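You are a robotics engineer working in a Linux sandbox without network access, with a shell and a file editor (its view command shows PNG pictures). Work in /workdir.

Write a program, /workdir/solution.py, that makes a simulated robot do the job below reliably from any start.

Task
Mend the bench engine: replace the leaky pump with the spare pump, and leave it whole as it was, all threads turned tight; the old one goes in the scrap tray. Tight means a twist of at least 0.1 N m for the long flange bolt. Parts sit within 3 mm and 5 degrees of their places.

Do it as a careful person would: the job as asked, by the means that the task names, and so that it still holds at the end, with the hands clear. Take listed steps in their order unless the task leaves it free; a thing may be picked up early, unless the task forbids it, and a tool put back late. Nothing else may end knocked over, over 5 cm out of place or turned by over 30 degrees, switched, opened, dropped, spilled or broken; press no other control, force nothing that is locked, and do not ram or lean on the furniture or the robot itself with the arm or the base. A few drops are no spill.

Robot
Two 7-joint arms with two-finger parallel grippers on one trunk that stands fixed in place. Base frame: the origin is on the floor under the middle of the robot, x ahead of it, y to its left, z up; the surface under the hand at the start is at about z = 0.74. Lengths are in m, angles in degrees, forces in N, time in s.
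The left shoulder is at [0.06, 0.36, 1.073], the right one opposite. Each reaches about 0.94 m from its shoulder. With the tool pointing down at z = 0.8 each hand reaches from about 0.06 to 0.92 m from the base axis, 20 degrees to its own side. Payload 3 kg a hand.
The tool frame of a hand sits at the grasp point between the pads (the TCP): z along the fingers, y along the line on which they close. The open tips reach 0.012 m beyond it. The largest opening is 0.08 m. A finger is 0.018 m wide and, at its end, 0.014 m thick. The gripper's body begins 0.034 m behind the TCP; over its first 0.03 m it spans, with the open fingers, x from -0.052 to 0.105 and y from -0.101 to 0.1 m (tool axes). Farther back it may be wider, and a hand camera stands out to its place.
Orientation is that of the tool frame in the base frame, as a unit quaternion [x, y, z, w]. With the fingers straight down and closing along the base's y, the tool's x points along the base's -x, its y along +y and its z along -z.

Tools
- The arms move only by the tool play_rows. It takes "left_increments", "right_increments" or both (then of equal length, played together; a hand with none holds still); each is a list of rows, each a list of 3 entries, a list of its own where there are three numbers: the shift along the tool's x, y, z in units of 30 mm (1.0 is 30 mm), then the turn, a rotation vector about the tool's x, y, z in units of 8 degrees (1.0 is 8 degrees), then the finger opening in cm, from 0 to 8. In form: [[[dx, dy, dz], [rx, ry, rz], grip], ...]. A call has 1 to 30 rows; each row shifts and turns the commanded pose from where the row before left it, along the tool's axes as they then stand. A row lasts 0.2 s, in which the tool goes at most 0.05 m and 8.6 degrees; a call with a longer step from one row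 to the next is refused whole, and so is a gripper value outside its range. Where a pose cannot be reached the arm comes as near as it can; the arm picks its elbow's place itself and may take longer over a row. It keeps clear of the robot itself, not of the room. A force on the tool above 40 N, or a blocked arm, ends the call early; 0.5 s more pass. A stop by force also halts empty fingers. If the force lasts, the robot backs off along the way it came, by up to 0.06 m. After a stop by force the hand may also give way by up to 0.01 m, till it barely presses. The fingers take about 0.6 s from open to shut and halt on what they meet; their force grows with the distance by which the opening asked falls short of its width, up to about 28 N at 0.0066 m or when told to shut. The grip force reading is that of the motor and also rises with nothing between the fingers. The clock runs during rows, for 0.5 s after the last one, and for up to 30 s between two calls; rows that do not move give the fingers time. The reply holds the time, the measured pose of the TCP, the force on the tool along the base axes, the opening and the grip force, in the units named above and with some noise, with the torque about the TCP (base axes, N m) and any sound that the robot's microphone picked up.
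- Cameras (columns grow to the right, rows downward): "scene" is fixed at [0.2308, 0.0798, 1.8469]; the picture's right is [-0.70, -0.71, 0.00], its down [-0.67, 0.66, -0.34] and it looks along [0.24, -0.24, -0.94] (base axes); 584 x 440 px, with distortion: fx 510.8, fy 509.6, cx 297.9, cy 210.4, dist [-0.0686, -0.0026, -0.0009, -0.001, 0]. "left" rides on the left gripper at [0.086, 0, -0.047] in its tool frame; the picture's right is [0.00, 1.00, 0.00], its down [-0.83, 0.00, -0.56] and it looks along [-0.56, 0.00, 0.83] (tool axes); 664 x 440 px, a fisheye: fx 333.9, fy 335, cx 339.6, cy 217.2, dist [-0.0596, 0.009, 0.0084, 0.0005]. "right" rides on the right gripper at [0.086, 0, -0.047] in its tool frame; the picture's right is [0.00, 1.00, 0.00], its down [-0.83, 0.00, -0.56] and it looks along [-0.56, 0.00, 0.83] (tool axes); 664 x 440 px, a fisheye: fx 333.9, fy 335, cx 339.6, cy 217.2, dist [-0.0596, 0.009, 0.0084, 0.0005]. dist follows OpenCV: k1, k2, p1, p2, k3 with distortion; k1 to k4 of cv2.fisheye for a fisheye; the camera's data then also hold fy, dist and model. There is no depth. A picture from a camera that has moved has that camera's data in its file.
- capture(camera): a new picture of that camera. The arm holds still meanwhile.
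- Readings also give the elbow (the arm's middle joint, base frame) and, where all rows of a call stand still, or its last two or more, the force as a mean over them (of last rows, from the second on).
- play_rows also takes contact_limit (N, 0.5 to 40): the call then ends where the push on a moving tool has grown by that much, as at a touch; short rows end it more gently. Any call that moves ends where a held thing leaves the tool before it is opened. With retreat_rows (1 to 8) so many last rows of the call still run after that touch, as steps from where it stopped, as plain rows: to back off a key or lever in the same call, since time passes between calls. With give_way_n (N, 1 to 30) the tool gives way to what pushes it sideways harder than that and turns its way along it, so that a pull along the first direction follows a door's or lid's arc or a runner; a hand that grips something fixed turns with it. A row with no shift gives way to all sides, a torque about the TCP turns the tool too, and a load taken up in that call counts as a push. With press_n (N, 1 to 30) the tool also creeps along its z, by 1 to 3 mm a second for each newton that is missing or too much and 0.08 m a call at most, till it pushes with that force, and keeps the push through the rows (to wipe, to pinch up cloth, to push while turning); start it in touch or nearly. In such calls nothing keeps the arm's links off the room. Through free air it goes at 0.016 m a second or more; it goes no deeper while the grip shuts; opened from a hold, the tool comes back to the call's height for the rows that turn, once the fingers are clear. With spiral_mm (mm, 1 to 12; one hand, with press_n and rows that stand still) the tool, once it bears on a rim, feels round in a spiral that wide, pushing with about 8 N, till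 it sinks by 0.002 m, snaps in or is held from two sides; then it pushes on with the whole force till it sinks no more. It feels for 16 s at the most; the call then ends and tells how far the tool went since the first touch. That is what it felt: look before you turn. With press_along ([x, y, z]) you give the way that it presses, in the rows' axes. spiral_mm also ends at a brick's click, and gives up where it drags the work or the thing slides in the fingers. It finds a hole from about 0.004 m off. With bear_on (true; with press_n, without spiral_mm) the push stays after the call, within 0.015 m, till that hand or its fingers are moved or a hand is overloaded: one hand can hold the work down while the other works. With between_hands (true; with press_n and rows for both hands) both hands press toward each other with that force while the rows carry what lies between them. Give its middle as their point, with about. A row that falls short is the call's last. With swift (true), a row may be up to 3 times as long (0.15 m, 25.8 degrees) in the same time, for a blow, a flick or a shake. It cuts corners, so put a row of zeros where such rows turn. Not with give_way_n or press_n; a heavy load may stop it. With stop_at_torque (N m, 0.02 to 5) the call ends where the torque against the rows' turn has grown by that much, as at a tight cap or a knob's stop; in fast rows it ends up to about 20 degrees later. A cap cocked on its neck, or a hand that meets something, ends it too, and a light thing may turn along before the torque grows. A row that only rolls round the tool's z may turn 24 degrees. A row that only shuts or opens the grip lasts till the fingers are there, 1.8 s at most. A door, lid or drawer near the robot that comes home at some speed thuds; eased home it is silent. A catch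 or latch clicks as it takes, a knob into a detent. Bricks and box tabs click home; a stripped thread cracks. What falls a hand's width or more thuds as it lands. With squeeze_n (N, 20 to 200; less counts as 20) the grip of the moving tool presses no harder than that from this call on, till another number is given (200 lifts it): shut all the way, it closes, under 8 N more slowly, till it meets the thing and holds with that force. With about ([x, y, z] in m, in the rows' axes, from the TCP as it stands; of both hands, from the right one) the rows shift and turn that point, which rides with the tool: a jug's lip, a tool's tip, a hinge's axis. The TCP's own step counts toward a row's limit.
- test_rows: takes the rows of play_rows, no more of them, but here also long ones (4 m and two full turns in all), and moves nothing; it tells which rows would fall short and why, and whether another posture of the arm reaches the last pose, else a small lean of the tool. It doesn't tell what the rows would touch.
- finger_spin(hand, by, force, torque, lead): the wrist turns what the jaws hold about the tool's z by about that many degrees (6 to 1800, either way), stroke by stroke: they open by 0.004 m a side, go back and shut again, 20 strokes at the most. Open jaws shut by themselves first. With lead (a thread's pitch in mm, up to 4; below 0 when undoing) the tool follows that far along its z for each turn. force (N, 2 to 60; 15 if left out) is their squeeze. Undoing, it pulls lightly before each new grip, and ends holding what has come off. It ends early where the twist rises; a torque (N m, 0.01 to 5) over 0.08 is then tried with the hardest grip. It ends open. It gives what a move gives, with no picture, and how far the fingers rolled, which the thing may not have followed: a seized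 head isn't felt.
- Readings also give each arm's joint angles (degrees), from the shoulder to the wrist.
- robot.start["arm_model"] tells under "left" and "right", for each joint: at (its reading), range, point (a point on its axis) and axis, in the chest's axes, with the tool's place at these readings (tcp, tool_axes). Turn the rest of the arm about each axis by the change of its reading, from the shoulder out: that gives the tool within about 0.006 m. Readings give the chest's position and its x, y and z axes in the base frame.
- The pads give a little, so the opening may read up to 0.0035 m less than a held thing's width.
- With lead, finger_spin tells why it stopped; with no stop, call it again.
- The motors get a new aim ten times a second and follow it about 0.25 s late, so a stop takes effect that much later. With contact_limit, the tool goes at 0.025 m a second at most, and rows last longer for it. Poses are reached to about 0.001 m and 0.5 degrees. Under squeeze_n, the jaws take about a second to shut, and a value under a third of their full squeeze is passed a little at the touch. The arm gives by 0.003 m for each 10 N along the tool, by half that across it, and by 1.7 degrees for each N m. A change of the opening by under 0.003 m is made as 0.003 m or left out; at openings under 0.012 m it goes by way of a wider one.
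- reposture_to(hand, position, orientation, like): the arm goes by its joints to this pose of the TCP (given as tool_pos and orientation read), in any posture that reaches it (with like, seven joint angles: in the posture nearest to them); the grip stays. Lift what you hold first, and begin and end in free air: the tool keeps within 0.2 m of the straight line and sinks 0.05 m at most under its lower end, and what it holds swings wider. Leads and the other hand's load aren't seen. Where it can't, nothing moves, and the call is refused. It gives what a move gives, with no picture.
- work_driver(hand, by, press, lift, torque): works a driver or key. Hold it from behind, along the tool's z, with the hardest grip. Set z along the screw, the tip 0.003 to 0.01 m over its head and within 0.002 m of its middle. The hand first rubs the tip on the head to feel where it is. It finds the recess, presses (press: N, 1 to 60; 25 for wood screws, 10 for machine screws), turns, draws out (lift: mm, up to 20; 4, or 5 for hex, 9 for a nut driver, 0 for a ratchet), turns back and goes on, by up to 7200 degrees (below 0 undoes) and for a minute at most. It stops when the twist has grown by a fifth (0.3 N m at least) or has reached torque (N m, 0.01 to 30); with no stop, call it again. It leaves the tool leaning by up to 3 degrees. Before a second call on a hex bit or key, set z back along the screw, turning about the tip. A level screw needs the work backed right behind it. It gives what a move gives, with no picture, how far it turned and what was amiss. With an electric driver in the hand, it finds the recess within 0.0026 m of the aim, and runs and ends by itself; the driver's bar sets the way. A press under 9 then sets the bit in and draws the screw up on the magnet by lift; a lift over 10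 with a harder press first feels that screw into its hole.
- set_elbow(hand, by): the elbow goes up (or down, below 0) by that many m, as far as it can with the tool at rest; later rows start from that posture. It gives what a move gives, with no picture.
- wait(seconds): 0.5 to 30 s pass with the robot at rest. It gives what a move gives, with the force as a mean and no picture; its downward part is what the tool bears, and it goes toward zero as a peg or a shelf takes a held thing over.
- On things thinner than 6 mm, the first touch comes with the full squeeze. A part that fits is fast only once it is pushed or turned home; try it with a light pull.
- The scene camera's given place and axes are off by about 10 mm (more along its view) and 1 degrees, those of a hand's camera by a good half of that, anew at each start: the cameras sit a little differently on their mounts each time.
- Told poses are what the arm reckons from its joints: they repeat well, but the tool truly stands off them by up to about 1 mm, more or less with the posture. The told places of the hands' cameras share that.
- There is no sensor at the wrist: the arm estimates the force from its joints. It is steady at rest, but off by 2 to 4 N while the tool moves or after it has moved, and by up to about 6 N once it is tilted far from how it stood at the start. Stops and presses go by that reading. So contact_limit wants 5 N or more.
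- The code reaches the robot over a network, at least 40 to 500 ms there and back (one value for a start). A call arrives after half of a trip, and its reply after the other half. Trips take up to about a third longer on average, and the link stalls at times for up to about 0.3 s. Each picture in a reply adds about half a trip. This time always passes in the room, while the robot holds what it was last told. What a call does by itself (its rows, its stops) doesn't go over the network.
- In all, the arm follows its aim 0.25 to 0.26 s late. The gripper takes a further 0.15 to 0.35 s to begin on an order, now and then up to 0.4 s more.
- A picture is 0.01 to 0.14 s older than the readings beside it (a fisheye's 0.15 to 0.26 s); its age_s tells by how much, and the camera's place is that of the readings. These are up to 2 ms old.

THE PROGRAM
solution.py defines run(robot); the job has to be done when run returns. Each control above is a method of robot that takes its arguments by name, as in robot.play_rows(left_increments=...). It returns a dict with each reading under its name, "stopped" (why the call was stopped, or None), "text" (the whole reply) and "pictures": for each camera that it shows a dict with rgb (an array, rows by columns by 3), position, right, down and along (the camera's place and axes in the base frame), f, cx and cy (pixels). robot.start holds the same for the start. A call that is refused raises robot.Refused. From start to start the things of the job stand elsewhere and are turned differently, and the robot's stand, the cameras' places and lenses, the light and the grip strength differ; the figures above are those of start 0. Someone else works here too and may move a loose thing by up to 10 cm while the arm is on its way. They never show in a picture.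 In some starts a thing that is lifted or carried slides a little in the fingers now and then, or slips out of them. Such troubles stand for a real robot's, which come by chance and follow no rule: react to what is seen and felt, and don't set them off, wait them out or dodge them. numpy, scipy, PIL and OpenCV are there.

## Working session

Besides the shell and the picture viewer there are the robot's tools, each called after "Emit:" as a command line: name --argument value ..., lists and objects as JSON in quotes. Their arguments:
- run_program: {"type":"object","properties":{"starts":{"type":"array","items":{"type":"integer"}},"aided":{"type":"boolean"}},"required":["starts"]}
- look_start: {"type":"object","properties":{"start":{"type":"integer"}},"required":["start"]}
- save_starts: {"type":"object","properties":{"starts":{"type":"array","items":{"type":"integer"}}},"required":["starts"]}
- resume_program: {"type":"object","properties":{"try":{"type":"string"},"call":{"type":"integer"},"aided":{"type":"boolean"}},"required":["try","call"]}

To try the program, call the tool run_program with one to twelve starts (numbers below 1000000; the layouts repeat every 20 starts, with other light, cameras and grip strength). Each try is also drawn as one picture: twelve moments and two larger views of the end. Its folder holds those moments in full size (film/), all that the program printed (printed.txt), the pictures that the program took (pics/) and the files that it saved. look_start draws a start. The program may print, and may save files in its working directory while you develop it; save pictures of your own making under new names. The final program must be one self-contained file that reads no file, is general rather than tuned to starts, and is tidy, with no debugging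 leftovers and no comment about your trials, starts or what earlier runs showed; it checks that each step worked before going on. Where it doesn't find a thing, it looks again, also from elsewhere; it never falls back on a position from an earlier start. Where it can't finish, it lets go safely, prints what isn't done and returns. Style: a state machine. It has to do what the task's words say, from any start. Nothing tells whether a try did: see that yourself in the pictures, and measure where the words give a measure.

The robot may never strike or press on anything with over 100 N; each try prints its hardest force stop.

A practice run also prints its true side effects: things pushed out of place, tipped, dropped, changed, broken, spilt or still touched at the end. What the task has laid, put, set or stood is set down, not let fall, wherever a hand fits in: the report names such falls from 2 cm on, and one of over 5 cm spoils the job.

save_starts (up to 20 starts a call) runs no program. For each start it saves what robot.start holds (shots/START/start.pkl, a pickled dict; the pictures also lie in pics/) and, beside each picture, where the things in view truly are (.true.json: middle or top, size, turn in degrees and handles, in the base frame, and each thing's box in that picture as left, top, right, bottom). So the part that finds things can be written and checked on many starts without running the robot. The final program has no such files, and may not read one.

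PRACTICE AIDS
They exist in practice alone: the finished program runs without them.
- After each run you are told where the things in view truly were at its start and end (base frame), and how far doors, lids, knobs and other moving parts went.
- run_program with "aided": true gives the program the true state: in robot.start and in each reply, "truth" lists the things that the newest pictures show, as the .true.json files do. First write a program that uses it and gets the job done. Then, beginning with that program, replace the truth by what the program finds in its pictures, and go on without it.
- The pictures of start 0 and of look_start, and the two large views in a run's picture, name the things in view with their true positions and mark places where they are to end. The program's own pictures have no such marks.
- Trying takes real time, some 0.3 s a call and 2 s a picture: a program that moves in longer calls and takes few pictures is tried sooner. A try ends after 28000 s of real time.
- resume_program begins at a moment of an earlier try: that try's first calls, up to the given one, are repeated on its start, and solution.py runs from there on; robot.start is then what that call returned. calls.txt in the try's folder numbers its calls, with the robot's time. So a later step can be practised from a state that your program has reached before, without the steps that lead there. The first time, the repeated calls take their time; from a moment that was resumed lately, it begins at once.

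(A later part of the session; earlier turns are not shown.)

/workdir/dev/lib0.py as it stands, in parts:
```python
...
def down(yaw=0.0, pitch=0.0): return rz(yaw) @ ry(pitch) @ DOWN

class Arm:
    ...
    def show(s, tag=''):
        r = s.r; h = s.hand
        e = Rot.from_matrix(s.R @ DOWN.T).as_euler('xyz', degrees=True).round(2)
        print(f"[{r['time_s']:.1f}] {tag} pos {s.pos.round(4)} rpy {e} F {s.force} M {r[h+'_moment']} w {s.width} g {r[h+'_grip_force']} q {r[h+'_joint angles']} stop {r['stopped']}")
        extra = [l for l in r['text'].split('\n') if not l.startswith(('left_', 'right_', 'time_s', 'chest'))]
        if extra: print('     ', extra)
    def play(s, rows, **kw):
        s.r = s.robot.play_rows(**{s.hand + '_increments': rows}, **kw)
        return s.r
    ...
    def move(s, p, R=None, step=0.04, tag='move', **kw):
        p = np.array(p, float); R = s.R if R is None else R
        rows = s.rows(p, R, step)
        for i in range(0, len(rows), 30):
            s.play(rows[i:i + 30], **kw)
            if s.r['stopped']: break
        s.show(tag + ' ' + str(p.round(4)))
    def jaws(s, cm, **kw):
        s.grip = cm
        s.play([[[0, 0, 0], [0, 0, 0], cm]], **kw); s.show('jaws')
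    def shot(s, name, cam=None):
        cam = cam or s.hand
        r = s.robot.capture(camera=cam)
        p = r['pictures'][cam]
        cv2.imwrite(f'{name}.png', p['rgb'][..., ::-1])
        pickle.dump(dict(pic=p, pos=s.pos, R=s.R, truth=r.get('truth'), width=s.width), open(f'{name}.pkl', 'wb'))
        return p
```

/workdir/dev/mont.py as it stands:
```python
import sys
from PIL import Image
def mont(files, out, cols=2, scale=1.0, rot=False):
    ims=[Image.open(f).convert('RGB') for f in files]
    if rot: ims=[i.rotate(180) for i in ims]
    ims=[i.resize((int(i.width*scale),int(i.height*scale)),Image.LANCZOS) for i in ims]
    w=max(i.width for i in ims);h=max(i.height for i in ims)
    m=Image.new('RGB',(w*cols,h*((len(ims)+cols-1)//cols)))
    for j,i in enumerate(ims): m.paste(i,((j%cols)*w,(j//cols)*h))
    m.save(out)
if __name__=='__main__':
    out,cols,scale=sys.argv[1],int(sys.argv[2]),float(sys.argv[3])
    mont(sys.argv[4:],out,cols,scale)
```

View /tmp/m.png

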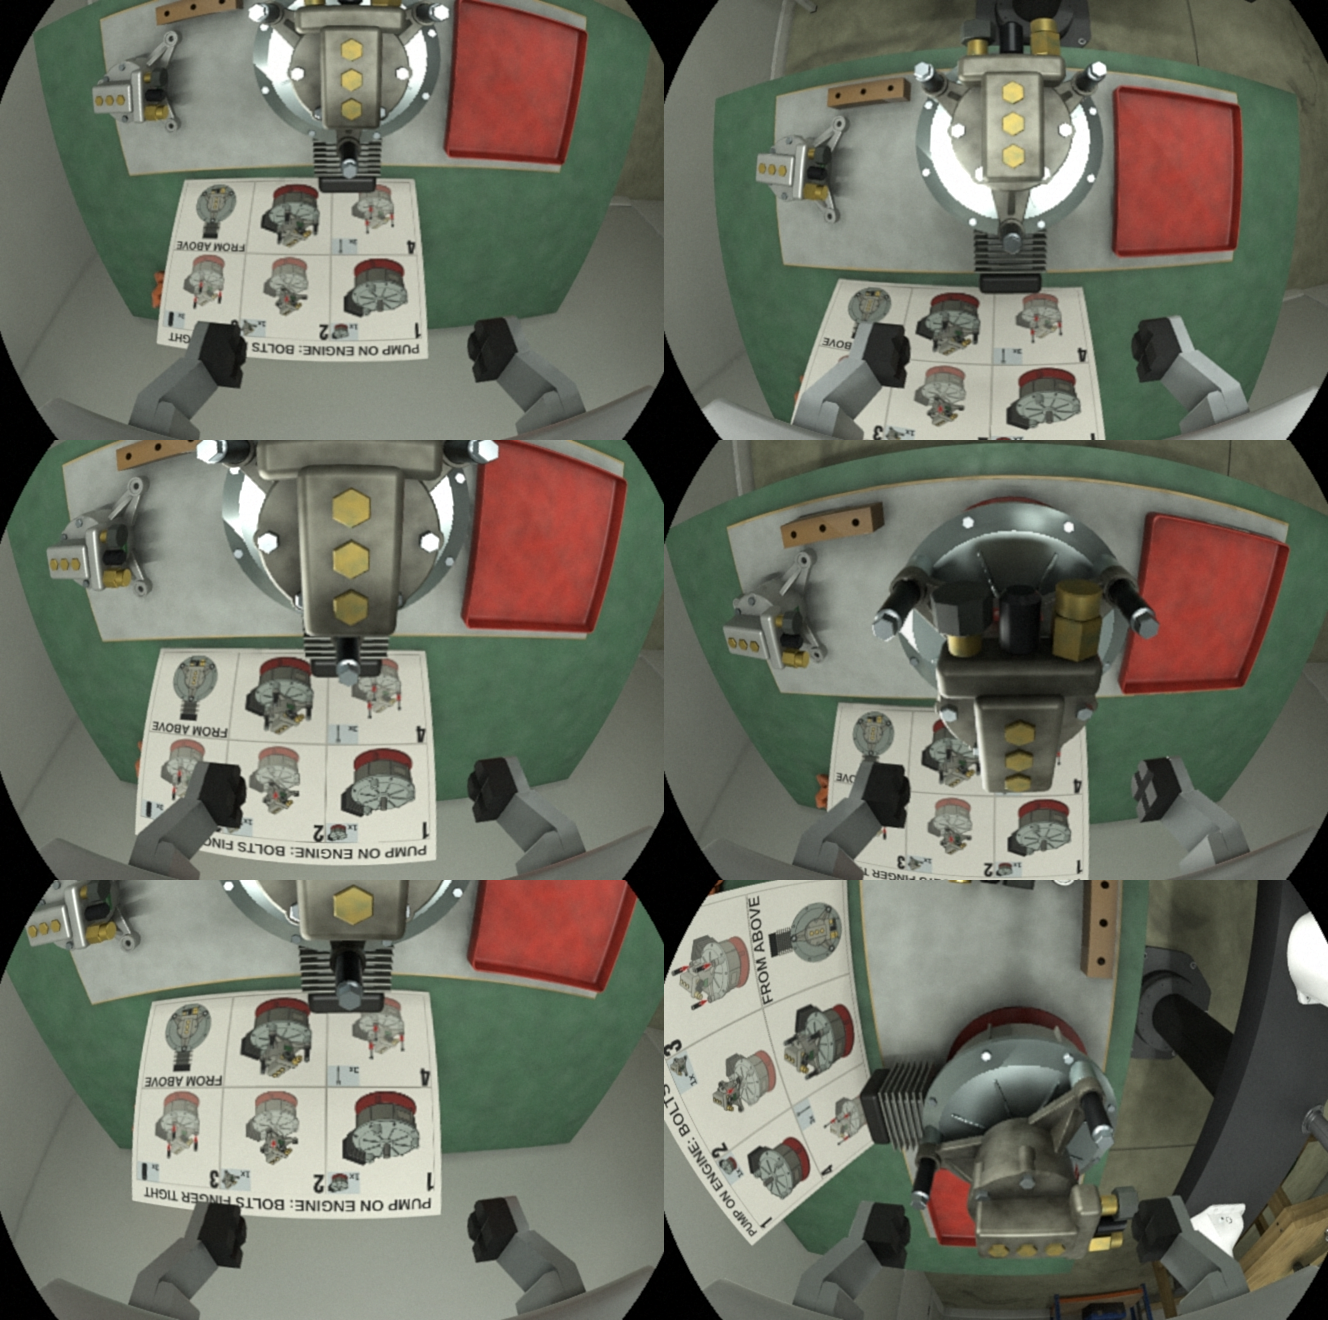

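View /tmp/m2.png

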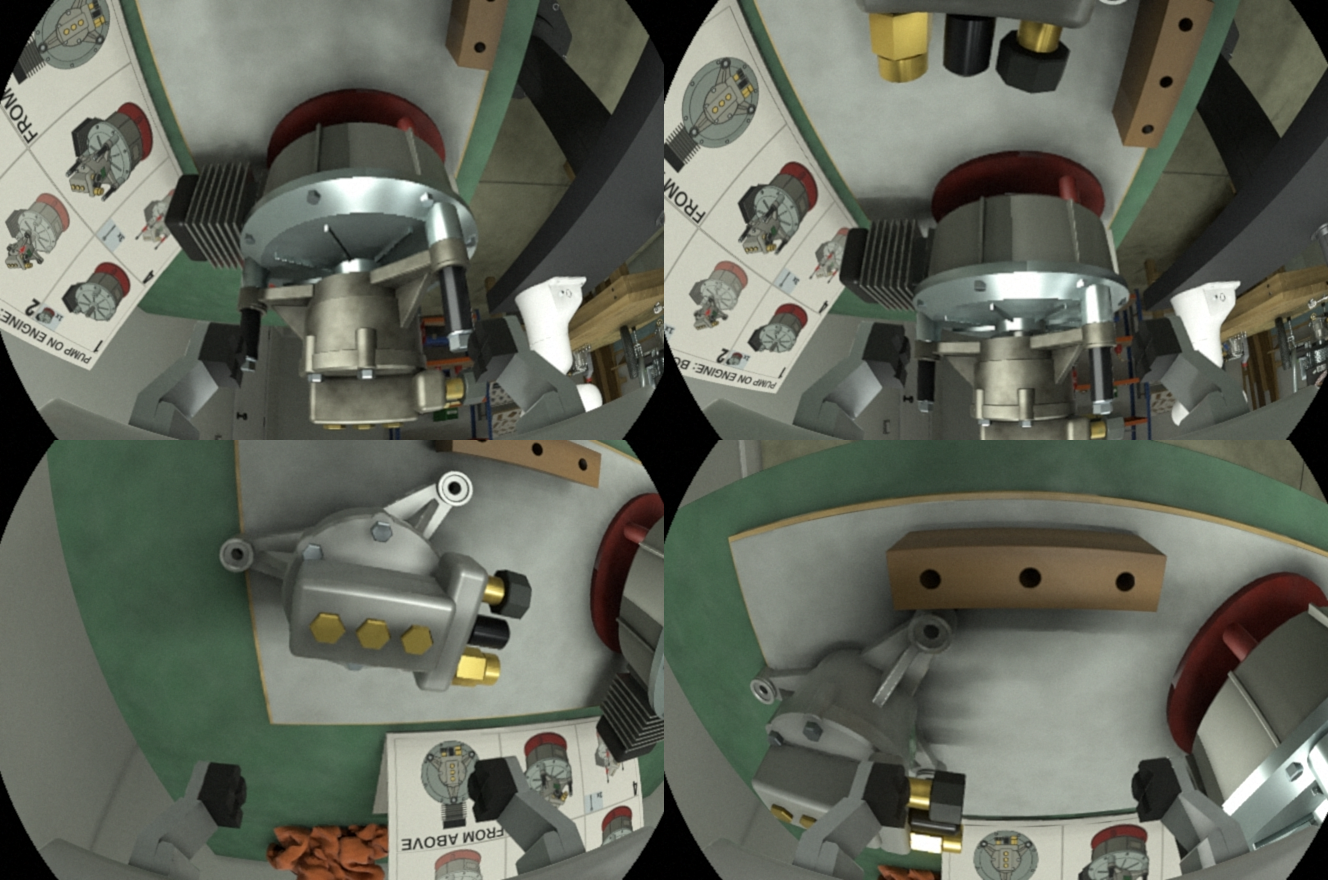

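```bash
cd /workdir/runs/003_start0; python3 - <<'EOF'
from PIL import Image
a=Image.open('a7.png').crop((220,240,500,440)).rotate(180).resize((840,600),Image.LANCZOS)
b=Image.open('a6.png').crop((220,180,500,440)).rotate(180).resize((646,600),Image.LANCZOS)
c=Image.open('a9.png').crop((200,10,560,270)).resize((840,606),Image.LANCZOS)
d=Image.open('a4.png').crop((125,100,445,340)).rotate(180).resize((800,600),Image.LANCZOS)
m=Image.new('RGB',(1640,1206));m.paste(a,(0,0));m.paste(b,(840,0));m.paste(c,(0,600));m.paste(d,(840,600));m.save('/tmp/m.png')
EOF
```

```text
(no output)
```

View /tmp/m.png

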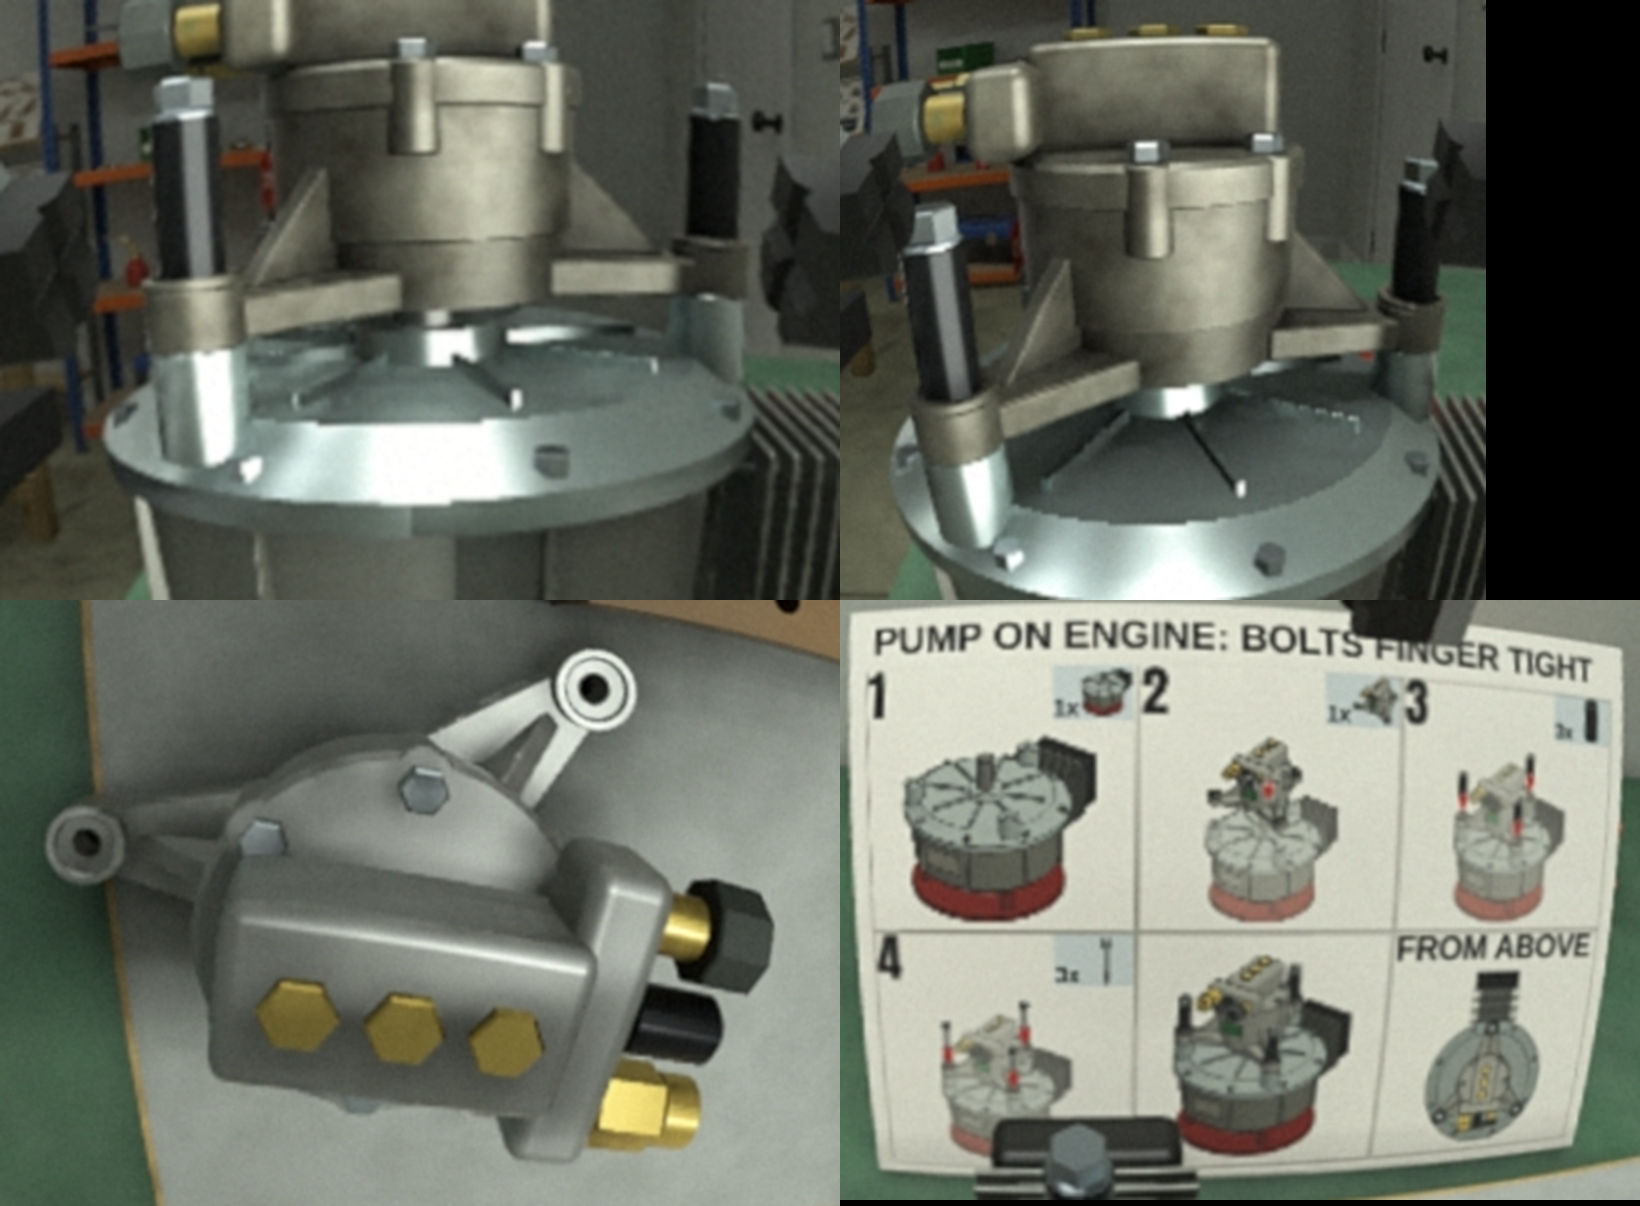

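```bash
cd /workdir/dev; cat > cam.py <<'EOF'
import numpy as np, cv2, pickle
from scipy.spatial.transform import Rotation as Rot
from scipy.optimize import least_squares
def load(f): return pickle.load(open(f,'rb'))
def campose(pic, corr=None):
    C=np.column_stack([pic['right'],pic['down'],pic['along']]).astype(float)
    u,_,vt=np.linalg.svd(C); C=u@vt
    p=np.array(pic['position'],float)
    if corr is not None:
        p=p+C@corr[:3]; C=C@Rot.from_rotvec(corr[3:6]).as_matrix()
    return p,C
def project(pic,P,corr=None):
    p,C=campose(pic,corr); Q=(np.atleast_2d(P)-p)@C
    r=np.hypot(Q[:,0],Q[:,1])+1e-12; th=np.arctan2(r,Q[:,2]); k=pic['dist']
    d=th*(1+k[0]*th**2+k[1]*th**4+k[2]*th**6+k[3]*th**8)
    return np.column_stack([pic['cx']+pic['f']*d*Q[:,0]/r,pic['cy']+pic['fy']*d*Q[:,1]/r])
def rays(pic,uv,corr=None):
    p,C=campose(pic,corr); uv=np.atleast_2d(uv).astype(float)
    x=(uv[:,0]-pic['cx'])/pic['f']; y=(uv[:,1]-pic['cy'])/pic['fy']; d=np.hypot(x,y)+1e-12; th=d.copy(); k=pic['dist']
    for _ in range(20): th=d/(1+k[0]*th**2+k[1]*th**4+k[2]*th**6+k[3]*th**8)
    return p,np.column_stack([np.sin(th)*x/d,np.sin(th)*y/d,np.cos(th)])@C.T
def onplane(pic,uv,z,corr=None):
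    p,d=rays(pic,uv,corr); return p+d*((z-p[2])/d[:,2])[:,None]
def ortho(pic,c,half,z,res,corr=None,yaw=0):
    # rows: x decreasing ; cols: y decreasing (as seen from the robot)
    n=int(round(2*half/res)); g=half-(np.arange(n)+0.5)*res
    X,Y=np.meshgrid(g,g,indexing='ij'); a=np.radians(yaw)
    P=np.column_stack([c[0]+np.cos(a)*X.ravel()-np.sin(a)*Y.ravel(),c[1]+np.sin(a)*X.ravel()+np.cos(a)*Y.ravel(),np.full(n*n,z)])
    uv=project(pic,P,corr).astype(np.float32).reshape(n,n,2)
    return cv2.remap(pic['rgb'],uv[...,0],uv[...,1],cv2.INTER_CUBIC)
def grid(im,half,res,step=0.01):
    im=im.copy(); n=im.shape[0]
    for k in range(-int(half/step),int(half/step)+1):
        q=int(round((half-k*step)/res-0.5))
        col=(255,0,0) if k==0 else (0,255,255)
        if 0<=q<n:
            im[q,::4]=col; im[::4,q]=col
    return im
EOF
cat > t1.py <<'EOF'
from cam import *
D='../runs/003_start0/'
S={k:load(D+k+'.pkl') for k in ['a0','a1','a2','a3','a4','a5','a6','a7','a8','a9','a10']}
obs=[('a0',(0.664,-0.11),(349,170)),('a0',(0.514,-0.035),(441,12)),('a0',(0.514,-0.185),(258,13)),
('a1',(0.664,-0.11),(1012-664,244)),('a1',(0.514,-0.035),(1099-664,69)),('a1',(0.514,-0.185),(922-664,70)),
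('a2',(0.664,-0.11),(348,675-440)),('a2',(0.514,-0.035),(489,452-440)),('a2',(0.514,-0.185),(206,452-440)),
('a3',(0.514,-0.035),(1149-664,628-440)),('a3',(0.514,-0.185),(884-664,629-440)),('a4',(0.664,-0.11),(349,998-880)),
('a5',(0.514,-0.185),(1104-664,1138-880)),('a5',(0.664,-0.11),(919-664,1202-880))]
def res(c): return np.concatenate([project(S[k]['pic'],[*p,0.978],c)[0]-uv for k,p,uv in obs])
r=least_squares(res,np.zeros(6),x_scale=0.01); print(r.x,r.fun.round(1)); c=r.x
np.save('corr0.npy',c)
ims=[grid(ortho(S['a1']['pic'],(0.564,-0.11),0.12,1.019,0.0003,c),0.12,0.0003), grid(ortho(S['a5']['pic'],(0.564,-0.11),0.12,1.019,0.0003,c),0.12,0.0003)]
cv2.imwrite('/tmp/m.png',np.hstack(ims)[...,::-1])
EOF
python3 t1.py
```

```text
[-0.00580883 -0.00353607 -0.01184289 -0.00873028 -0.00720551  0.00776596] [ 0.6 -0.  -0.4  0.1 -1.3 -1.5  0.7 -1.  -0.2 -1.   0.5 -1.7  0.1  1.5
 -2.2 -0.9  1.5 -1.7 -2.1  0.   0.9  0.3  0.7  2.1  0.4  2.5  0.4  0.6]
```

View /tmp/m.png

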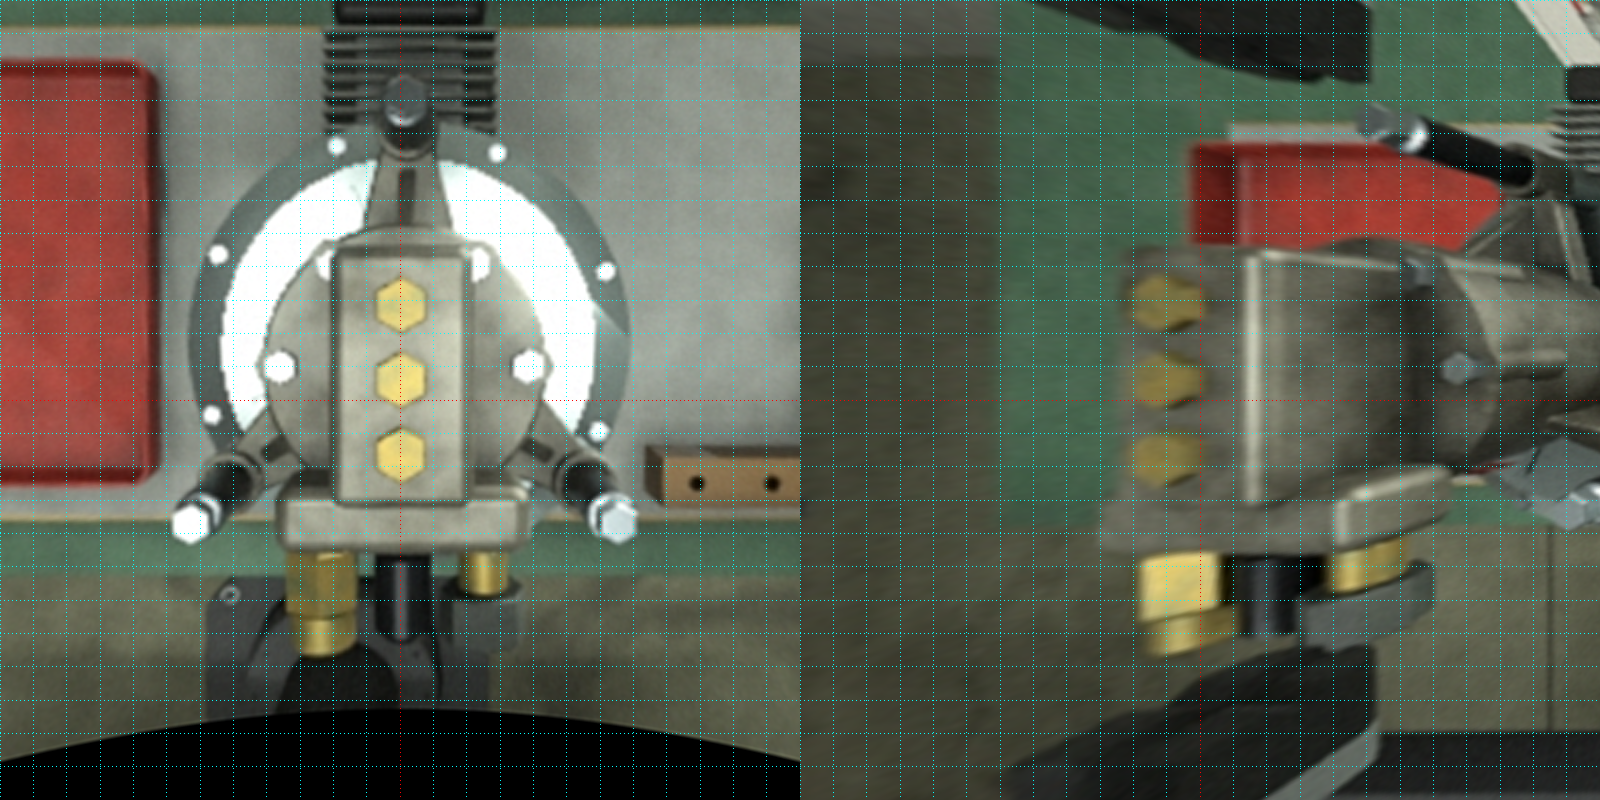

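```bash
cd /workdir/dev; cat > t2.py <<'EOF'
from cam import *
D='../runs/003_start0/'
S={k:load(D+k+'.pkl') for k in ['a0','a1','a2','a3','a4','a5','a6','a7','a8','a9','a10']}
def blobs(rgb):
    f=rgb.astype(float)+4; y=((f[...,0]+f[...,1])/2-f[...,2])/f.sum(2)*3
    m=((y>0.35)&(f[...,0]>f[...,1]*0.98)&(f[...,0]<f[...,1]*1.45)).astype(np.uint8)
    n,l,st,ce=cv2.connectedComponentsWithStats(m)
    return [(ce[i],st[i,4]) for i in range(1,n) if st[i,4]>12]
c=np.load('corr0.npy')
a=np.radians(171+90); u=np.array([np.cos(a),np.sin(a),0])
P0=[np.array([0.570+k*0.0225,-0.11,1.02]) for k in(-1,0,1)]+[np.array([0.586,-0.455,0.865])+u*(-0.010+k*0.0225) for k in(-1,0,1)]
obs=[]
for k,s in S.items():
    B=blobs(s['pic']['rgb'])
    for j,P in enumerate(P0):
        uv=project(s['pic'],P,c)[0]
        b=min(B,key=lambda b:np.linalg.norm(b[0]-uv))
        p,d=rays(s['pic'],uv)
        if np.linalg.norm(b[0]-uv)<9 and d[0,2]<-0.55 and 15<uv[1]<420: obs.append((k,j,b[0]))
print([(k,j) for k,j,_ in obs])
def res(x):
    c=x[:6]; P=x[6:].reshape(-1,3)
    return np.concatenate([project(S[k]['pic'],P[j],c)[0]-uv for k,j,uv in obs]+[c[:3]/0.006*0.3,c[3:]/0.01*0.3])
r=least_squares(res,np.r_[c,np.ravel(P0)],x_scale=0.01,loss='soft_l1'); np.set_printoptions(suppress=True,precision=4,linewidth=150)
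print(r.x[:6]); print(r.x[6:].reshape(-1,3)); print(r.fun.round(1))
for k,s in S.items():
    p,C=campose(s['pic']); print(k,s['R'].T@(p-s['pos']),(s['R'].T@C).ravel())
EOF
python3 t2.py
```

```text
[('a0', 0), ('a0', 1), ('a0', 2), ('a0', 3), ('a0', 4), ('a0', 5), ('a1', 0), ('a1', 1), ('a1', 2), ('a1', 3), ('a1', 4), ('a1', 5), ('a2', 0), ('a2', 1), ('a2', 2), ('a2', 3), ('a2', 4), ('a2', 5), ('a3', 0), ('a3', 3), ('a3', 4), ('a3', 5), ('a4', 2), ('a4', 3), ('a4', 4), ('a4', 5), ('a8', 3), ('a8', 4), ('a8', 5), ('a9', 3), ('a9', 4), ('a9', 5)]
[-0.0051 -0.0019 -0.0086  0.0013 -0.0063  0.0079]
[[ 0.5483 -0.1092  1.021 ]
 [ 0.5703 -0.1093  1.0204]
 [ 0.5924 -0.1091  1.0206]
 [ 0.5911 -0.4237  0.8653]
 [ 0.5877 -0.4454  0.8653]
 [ 0.5844 -0.4673  0.865 ]]
[ 0.   0.1  0.1  0.1  0.  -0.3 -0.1 -0.2 -0.1 -0.1 -0.1 -0.1  0.4 -0.3  0.6 -0.   0.4 -0.1  0.2  0.3  0.1  0.2  0.   0.2 -0.4  0.1 -0.4 -0.  -0.
 -0.  -0.3 -0.2 -0.3 -0.  -0.3  0.1  0.1 -0.1 -0.1 -0.1 -0.1 -0.1  0.1 -0.1 -0.2  0.2 -0.  -0.3 -0.1 -0.2 -0.1 -0.2  0.3  0.7  0.5  0.5  0.3  0.3
 -0.1 -0.2 -0.1 -0.2 -0.1 -0.1 -0.3 -0.1 -0.4  0.  -0.2  0.2]
a0 [ 0.0858  0.0002 -0.0467] [ 0.0002 -0.8261 -0.5635  1.      0.0002  0.0001  0.0001 -0.5635  0.8261]
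a1 [ 0.085   0.     -0.0468] [ 0.0002 -0.8277 -0.5612  1.      0.0003 -0.0001  0.0003 -0.5612  0.8277]
a2 [ 0.0859  0.0001 -0.0464] [-0.     -0.8263 -0.5633  1.     -0.0005  0.0007 -0.0008 -0.5633  0.8263]
a3 [ 0.0851  0.0003 -0.047 ] [ 0.0001 -0.8285 -0.56    1.      0.0007 -0.0008  0.001  -0.56    0.8285]
a4 [ 0.0865  0.0004 -0.0462] [ 0.     -0.8244 -0.5661  1.     -0.      0.0001 -0.0001 -0.5661  0.8244]
a5 [ 0.0856  0.0004 -0.0462] [-0.0008 -0.8269 -0.5624  1.     -0.0006 -0.0006  0.0002 -0.5624  0.8269]
a6 [ 0.0857  0.0003 -0.0465] [ 0.0011 -0.8271 -0.562   1.      0.0012  0.0003  0.0005 -0.562   0.8272]
a7 [ 0.0857  0.0005 -0.0469] [-0.0008 -0.8276 -0.5613  1.      0.0009 -0.0027  0.0028 -0.5613  0.8276]
a8 [ 0.0857 -0.0005 -0.0467] [ 0.0029 -0.8257 -0.5641  1.      0.0022  0.0019 -0.0003 -0.5641  0.8257]
a9 [ 0.0856 -0.0001 -0.0461] [ 0.0007 -0.8255 -0.5644  1.      0.0018 -0.0015  0.0023 -0.5644  0.8255]
a10 [ 0.0854 -0.0003 -0.047 ] [ 0.0001 -0.8271 -0.5621  1.     -0.001   0.0016 -0.0019 -0.5621  0.8271]
```

```bash
cd /workdir/dev; python3 - <<'EOF'
s=open('lib0.py').read()
s=s.replace("""'time_s', 'chest'))]""","""'time_s', 'chest')) and 'joints allow' not in l]""")
s=s.replace("import numpy as np, cv2, pickle","import numpy as np, cv2, pickle, time\nnp.set_printoptions(suppress=True, precision=4, linewidth=170)")
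s+='''    def spin(s, by, **kw):
        t = time.time()
        s.r = s.robot.finger_spin(hand=s.hand, by=by, **kw); s.show(f'spin {by} {kw} real {time.time()-t:.1f}')
        s.grip = s.width * 100
    def wait(s, t=0.5):
        s.r = s.robot.wait(seconds=t); s.show('wait')
    def truth(s, *names):
        for o in s.robot.capture(camera='scene').get('truth', []):
            if any(n in o['name'] for n in names): print('    T', o['name'], o.get('centre'), o.get('yaw'), o.get('tilt'), o.get('foot_top_z'))
'''
open('lib0.py','w').write(s)
EOF
cat > e2.py <<'EOF'
def run(robot):
    R = Arm(robot, 'right'); L = Arm(robot, 'left')
    L.move([0.45, 0.40, 1.2], down())
    R.r = L.r
    R.grip = 2.4
    R.move([0.664, -0.11, 1.1], down(0)); R.wait(); R.wait(); R.wait()
    R.move([0.664, -0.11, 0.995], down(0)); R.wait(); R.shot('b0')
    R.move([0.664, -0.11, 0.9865], down(0), contact_limit=8); R.wait(); R.shot('b1')
    R.jaws(0); R.shot('b2'); R.truth('bolt')
    R.spin(-60, lead=-1.25, force=30); R.shot('b3'); R.truth('bolt')
    R.spin(-120, lead=-1.25, force=30); R.shot('b4'); R.truth('bolt')
    R.spin(-360, lead=-1.25, force=30); R.shot('b5'); R.truth('bolt')
    R.spin(-1800, lead=-1.25, force=30); R.shot('b6'); R.truth('bolt')
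EOF
cat lib0.py e2.py > ../solution.py
```

```text
(no output)
```

Emit:
run_program --starts '[0]' --aided true

```text
start 0: the program ran to its end; ended at 144 s after 26 calls; force stops 0; side effects: none; picture: runs/004_start0/film.png
truly, at the start (base frame, m): spare pump middle [0.586, -0.455, 0.808], turned 171.0 degrees; spacer middle [0.514, -0.035, 0.945], turned -90.0 degrees; spacer middle [0.514, -0.185, 0.945], turned -90.0 degrees; spacer middle [0.664, -0.11, 0.945], turned -90.0 degrees; long flange bolt middle [0.514, -0.035, 0.939], turned -90.0 degrees; long flange bolt middle [0.514, -0.185, 0.939], turned -90.0 degrees; long flange bolt middle [0.664, -0.11, 0.939], turned -90.0 degrees; leaky pump middle [0.58, -0.11, 0.963], turned -90.0 degrees; swap scrap top [0.605, 0.175, 0.756], turned -90.0 degrees; scrap tray middle [0.605, 0.175, 0.767], turned -90.0 degrees; bench engine middle [0.61, -0.11, 0.846], turned -90.0 degrees
truly, at the end (base frame, m): spare pump middle [0.586, -0.455, 0.808], turned 171.0 degrees; spacer middle [0.514, -0.035, 0.945], turned -90.0 degrees; spacer middle [0.514, -0.185, 0.945], turned -90.0 degrees; spacer middle [0.664, -0.11, 0.945], turned -90.0 degrees; long flange bolt middle [0.514, -0.035, 0.939], turned -90.0 degrees; long flange bolt middle [0.514, -0.185, 0.939], turned -90.0 degrees; long flange bolt middle [0.664, -0.11, 0.945], turned -35.0 degrees; leaky pump middle [0.58, -0.11, 0.963], turned -90.0 degrees; swap scrap top [0.605, 0.175, 0.756], turned -90.0 degrees; bench engine middle [0.61, -0.11, 0.846], turned -90.0 degrees; engine board middle [0.605, -0.11, 0.766], turned -90.0 degrees; pump change leaflet middle [0.886, -0.202, 0.873], turned -91.0 degrees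; scrap tray middle [0.605, 0.175, 0.767], turned -90.0 degrees
, 25.9] stop None
[14.6] wait pos [ 0.6635 -0.1111  0.986 ] rpy [-0.34 -0.11 -0.11] F [0.9 2.  0.4] M [-0.22, 0.12, 0.02] w 0.0239 g 0.0 q [13.2, 23.0, 10.6, 100.2, -5.4, 57.3, 25.9] stop None
[16.4] jaws pos [ 0.6636 -0.1096  0.986 ] rpy [-0.34 -0.11  0.  ] F [ 0.5  3.7 -0.2] M [-0.05, 0.0, -0.02] w 0.0136 g 28.0 q [13.2, 23.1, 10.6, 100.1, -5.4, 57.3, 26.0] stop None
    T long flange bolt [0.514, -0.035, 0.939] -90.0 0 [0.899, 0.978]
    T long flange bolt [0.514, -0.185, 0.939] -90.0 0 [0.899, 0.978]
    T long flange bolt [0.664, -0.11, 0.939] -90.0 0 [0.899, 0.978]
[23.7] spin -60 {'lead': -1.25, 'force': 30} real 12.9 pos [ 0.6639 -0.1101  0.9863] rpy [-0.24  0.27 59.9 ] F [ 0.9 -0.1  1.2] M [-0.08, 0.16, 0.0] w 0.0225 g 0.1 q [5.9, 23.9, 18.9, 100.0, -9.5, 57.7, -31.5] stop None
      ['fingers rolled: -60.0', 'strokes: 1']
    T long flange bolt [0.514, -0.035, 0.939] -90.0 0 [0.899, 0.978]
    T long flange bolt [0.514, -0.185, 0.939] -90.0 0 [0.899, 0.978]
    T long flange bolt [0.664, -0.11, 0.939] -30.0 0 [0.899, 0.979]
[35.2] spin -120 {'lead': -1.25, 'force': 30} real 25.1 pos [ 0.6646 -0.1098  0.9868] rpy [   0.11   -0.   -179.89] F [ 0.4  0.  -0.2] M [-0.07, 0.1, -0.06] w 0.0225 g 0.0 q [-9.4, 27.7, 37.0, 99.3, -19.1, 59.4, -145.8] stop None
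      ['fingers rolled: -120.0', 'strokes: 2']
    T long flange bolt [0.514, -0.035, 0.939] -90.0 0 [0.899, 0.978]
    T long flange bolt [0.514, -0.185, 0.939] -90.0 0 [0.899, 0.978]
    T long flange bolt [0.664, -0.11, 0.939] 90.0 0 [0.9, 0.979]
[68.6] spin -360 {'lead': -1.25, 'force': 30} real 56.0 pos [ 0.6641 -0.1099  0.9882] rpy [   0.46    0.34 -180.  ] F [ 0.2  1.1 -0.5] M [-0.19, 0.0, -0.17] w 0.0225 g 0.0 q [-7.8, 26.8, 35.0, 99.5, -18.1, 59.1, -146.3] stop None
      ['fingers rolled: -360.0', 'strokes: 3']
    T long flange bolt [0.514, -0.035, 0.939] -90.0 0 [0.899, 0.978]
    T long flange bolt [0.514, -0.185, 0.939] -90.0 0 [0.899, 0.978]
    T long flange bolt [0.664, -0.11, 0.941] 89.0 0 [0.901, 0.981]
[142.8] spin -1800 {'lead': -1.25, 'force': 30} real 103.2 pos [ 0.6635 -0.1099  0.9917] rpy [   1.04    0.19 -119.58] F [ 1.6  0.8 -2.4] M [-0.11, 0.08, -0.14] w 0.0225 g 0.1 q [-14.0, 28.4, 42.5, 99.9, -22.9, 59.6, -203.7] stop None
      ['fingers rolled: -960.0', 'strokes: 6']
    T long flange bolt [0.514, -0.035, 0.939] -90.0 0 [0.899, 0.978]
    T long flange bolt [0.514, -0.185, 0.939] -90.0 0 [0.899, 0.978]
    T long flange bolt [0.664, -0.11, 0.945] -35.0 0 [0.905, 0.984]
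```

```bash
cd /workdir/runs/004_start0; head -12 printed.txt | cut -c1-220; cat calls.txt | cut -c1-150; python3 ../../dev/mont.py /tmp/m.png 2 1 b1.png b2.png b5.png b6.png
```

```text
[2.1] move [0.45 0.4  1.2 ] pos [0.4501 0.3997 1.2003] rpy [-0.23 -0.   -0.11] F [-0.1 -0.8  0.1] M [0.04, -0.12, 0.06] w 0.08 g 0.0 q [7.9, -31.0, -10.8, 129.5, -5.4, 81.0, -0.6] stop None
[4.6] move [ 0.664 -0.11   1.1  ] pos [ 0.6643 -0.1083  1.0996] rpy [-0.23  0.23 -0.  ] F [ 1.8  0.6 -1.1] M [0.03, 0.24, -0.04] w 0.0239 g 0.1 q [12.9, 18.4, 11.4, 89.9, -3.8, 72.3, 24.9] stop None
[6.0] wait pos [ 0.6636 -0.1091  1.0996] rpy [-0.11  0.11 -0.  ] F [ 2.5  1.  -1.5] M [-0.03, 0.26, -0.1] w 0.0239 g 0.0 q [12.8, 18.2, 11.4, 90.2, -3.8, 72.1, 24.9] stop None
[7.2] wait pos [ 0.6636 -0.1091  1.0996] rpy [-0.11  0.11 -0.  ] F [ 2.3  1.  -1.8] M [-0.03, 0.25, -0.1] w 0.0239 g 0.0 q [12.8, 18.2, 11.4, 90.2, -3.8, 72.1, 24.9] stop None
[8.7] wait pos [ 0.6636 -0.1091  1.0996] rpy [-0.11  0.11 -0.  ] F [ 2.4  0.9 -1.8] M [-0.02, 0.25, -0.1] w 0.0239 g 0.0 q [12.8, 18.2, 11.4, 90.2, -3.8, 72.1, 24.9] stop None
[10.1] move [ 0.664 -0.11   0.995] pos [ 0.6646 -0.1092  0.9961] rpy [ 0.34 -0.11 -0.11] F [ 0.3 -0.3 -2.4] M [0.01, 0.08, -0.1] w 0.0239 g 0.0 q [12.9, 22.6, 10.9, 99.4, -4.6, 58.3, 25.5] stop None
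[11.4] wait pos [ 0.6646 -0.1094  0.9957] rpy [ 0.34 -0.11 -0.11] F [ 1.1 -0.2 -2.9] M [0.07, 0.19, -0.05] w 0.0239 g 0.1 q [12.9, 22.6, 10.9, 99.5, -4.6, 58.2, 25.4] stop None
[13.2] move [ 0.664  -0.11    0.9865] pos [ 0.6635 -0.1111  0.9858] rpy [-0.34 -0.11  0.  ] F [0.6 2.1 0.6] M [-0.23, 0.09, 0.02] w 0.0239 g 0.0 q [13.2, 23.1, 10.6, 100.2, -5.4, 57.3, 25.9] stop None
[14.6] wait pos [ 0.6635 -0.1111  0.986 ] rpy [-0.34 -0.11 -0.11] F [0.9 2.  0.4] M [-0.22, 0.12, 0.02] w 0.0239 g 0.0 q [13.2, 23.0, 10.6, 100.2, -5.4, 57.3, 25.9] stop None
[16.4] jaws pos [ 0.6636 -0.1096  0.986 ] rpy [-0.34 -0.11  0.  ] F [ 0.5  3.7 -0.2] M [-0.05, 0.0, -0.02] w 0.0136 g 28.0 q [13.2, 23.1, 10.6, 100.1, -5.4, 57.3, 26.0] stop None
    T long flange bolt [0.514, -0.035, 0.939] -90.0 0 [0.899, 0.978]
    T long flange bolt [0.514, -0.185, 0.939] -90.0 0 [0.899, 0.978]
1 2.1 s play_rows
2 4.6 s play_rows
3 6.0 s wait
4 7.2 s wait
5 8.7 s wait
6 10.1 s play_rows
7 11.4 s wait
8 11.7 s capture
9 13.2 s play_rows
10 14.6 s wait
11 14.9 s capture
12 16.4 s play_rows
13 16.7 s capture
14 17.2 s capture
15 23.7 s finger_spin
16 24.0 s capture
17 24.5 s capture
18 35.2 s finger_spin
19 35.5 s capture
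20 35.9 s capture
21 68.6 s finger_spin
22 68.9 s capture
23 69.3 s capture
24 142.8 s finger_spin
25 143.1 s capture
26 143.7 s capture
```

View /tmp/m.png

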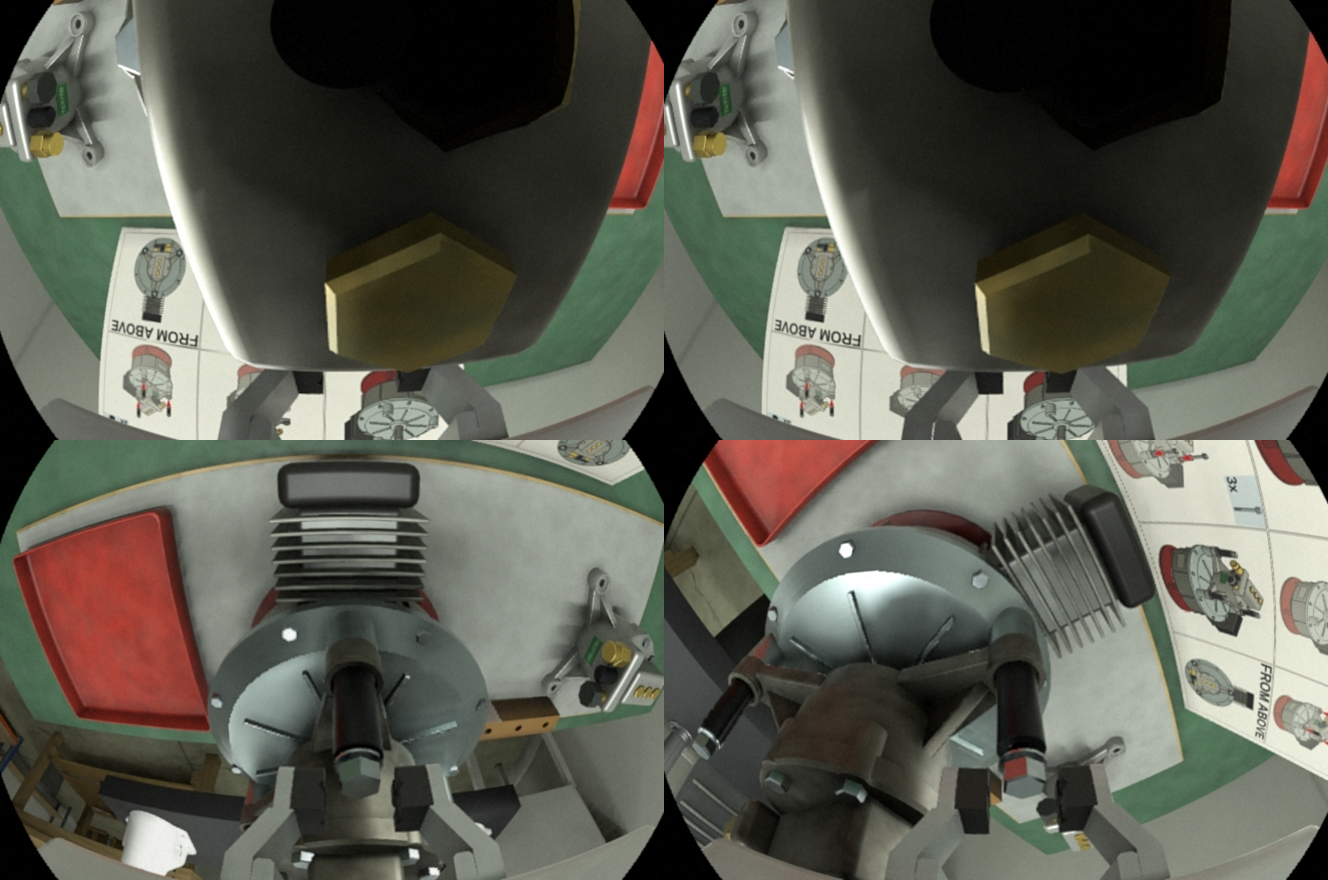

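```bash
cd /workdir/dev; cat > e3.py <<'EOF'
def run(robot):
    R = Arm(robot, 'right'); L = Arm(robot, 'left')
    L.move([0.45, 0.40, 1.2], down())
    R.r = L.r
    R.grip = 2.4
    t=time.time()
    R.move([0.664, -0.11, 1.1], down(180)); R.wait()
    Z=[0,0,0]
    for i in range(3):
        R.play([[Z,Z,2.4]]); R.show('zero')
    for i in range(8):
        R.play([[[0.0002/0.03,0,0],Z,2.4]]); R.show('x+.2')
    for i in range(8):
        R.play([[[0,0.0002/0.03,0],Z,2.4]]); R.show('y+.2')
    for i in range(5):
        R.move([0.664, -0.11, 1.1], down(180))
    print('real',time.time()-t)
    R.move([0.664, -0.11, 1.1], down(240))
    R.play([[Z,[0,0,3],2.4]]*10); R.show('roll240'); R.wait()
    R.play([[Z,[0,0,-3],2.4]]*10); R.show('roll-240'); R.wait()
    try:
        R.play([[[0,0,0.0001/0.03],[0,0,3],2.4]]*10); R.show('roll240+z')
    except robot.Refused as e: print(e)
    R.play([[Z,[0,0,-3],2.4]]*10, swift=True); R.show('swift roll-240'); R.wait()
    R.play([[Z,Z,0]]+[[Z,[0,0,3],0]]*10+[[Z,Z,2.4]]+[[Z,[0,0,-3],2.4]]*10); R.show('stroke')
    print('real',time.time()-t)
EOF
cat lib0.py e3.py > ../solution.py
```

```text
(no output)
```

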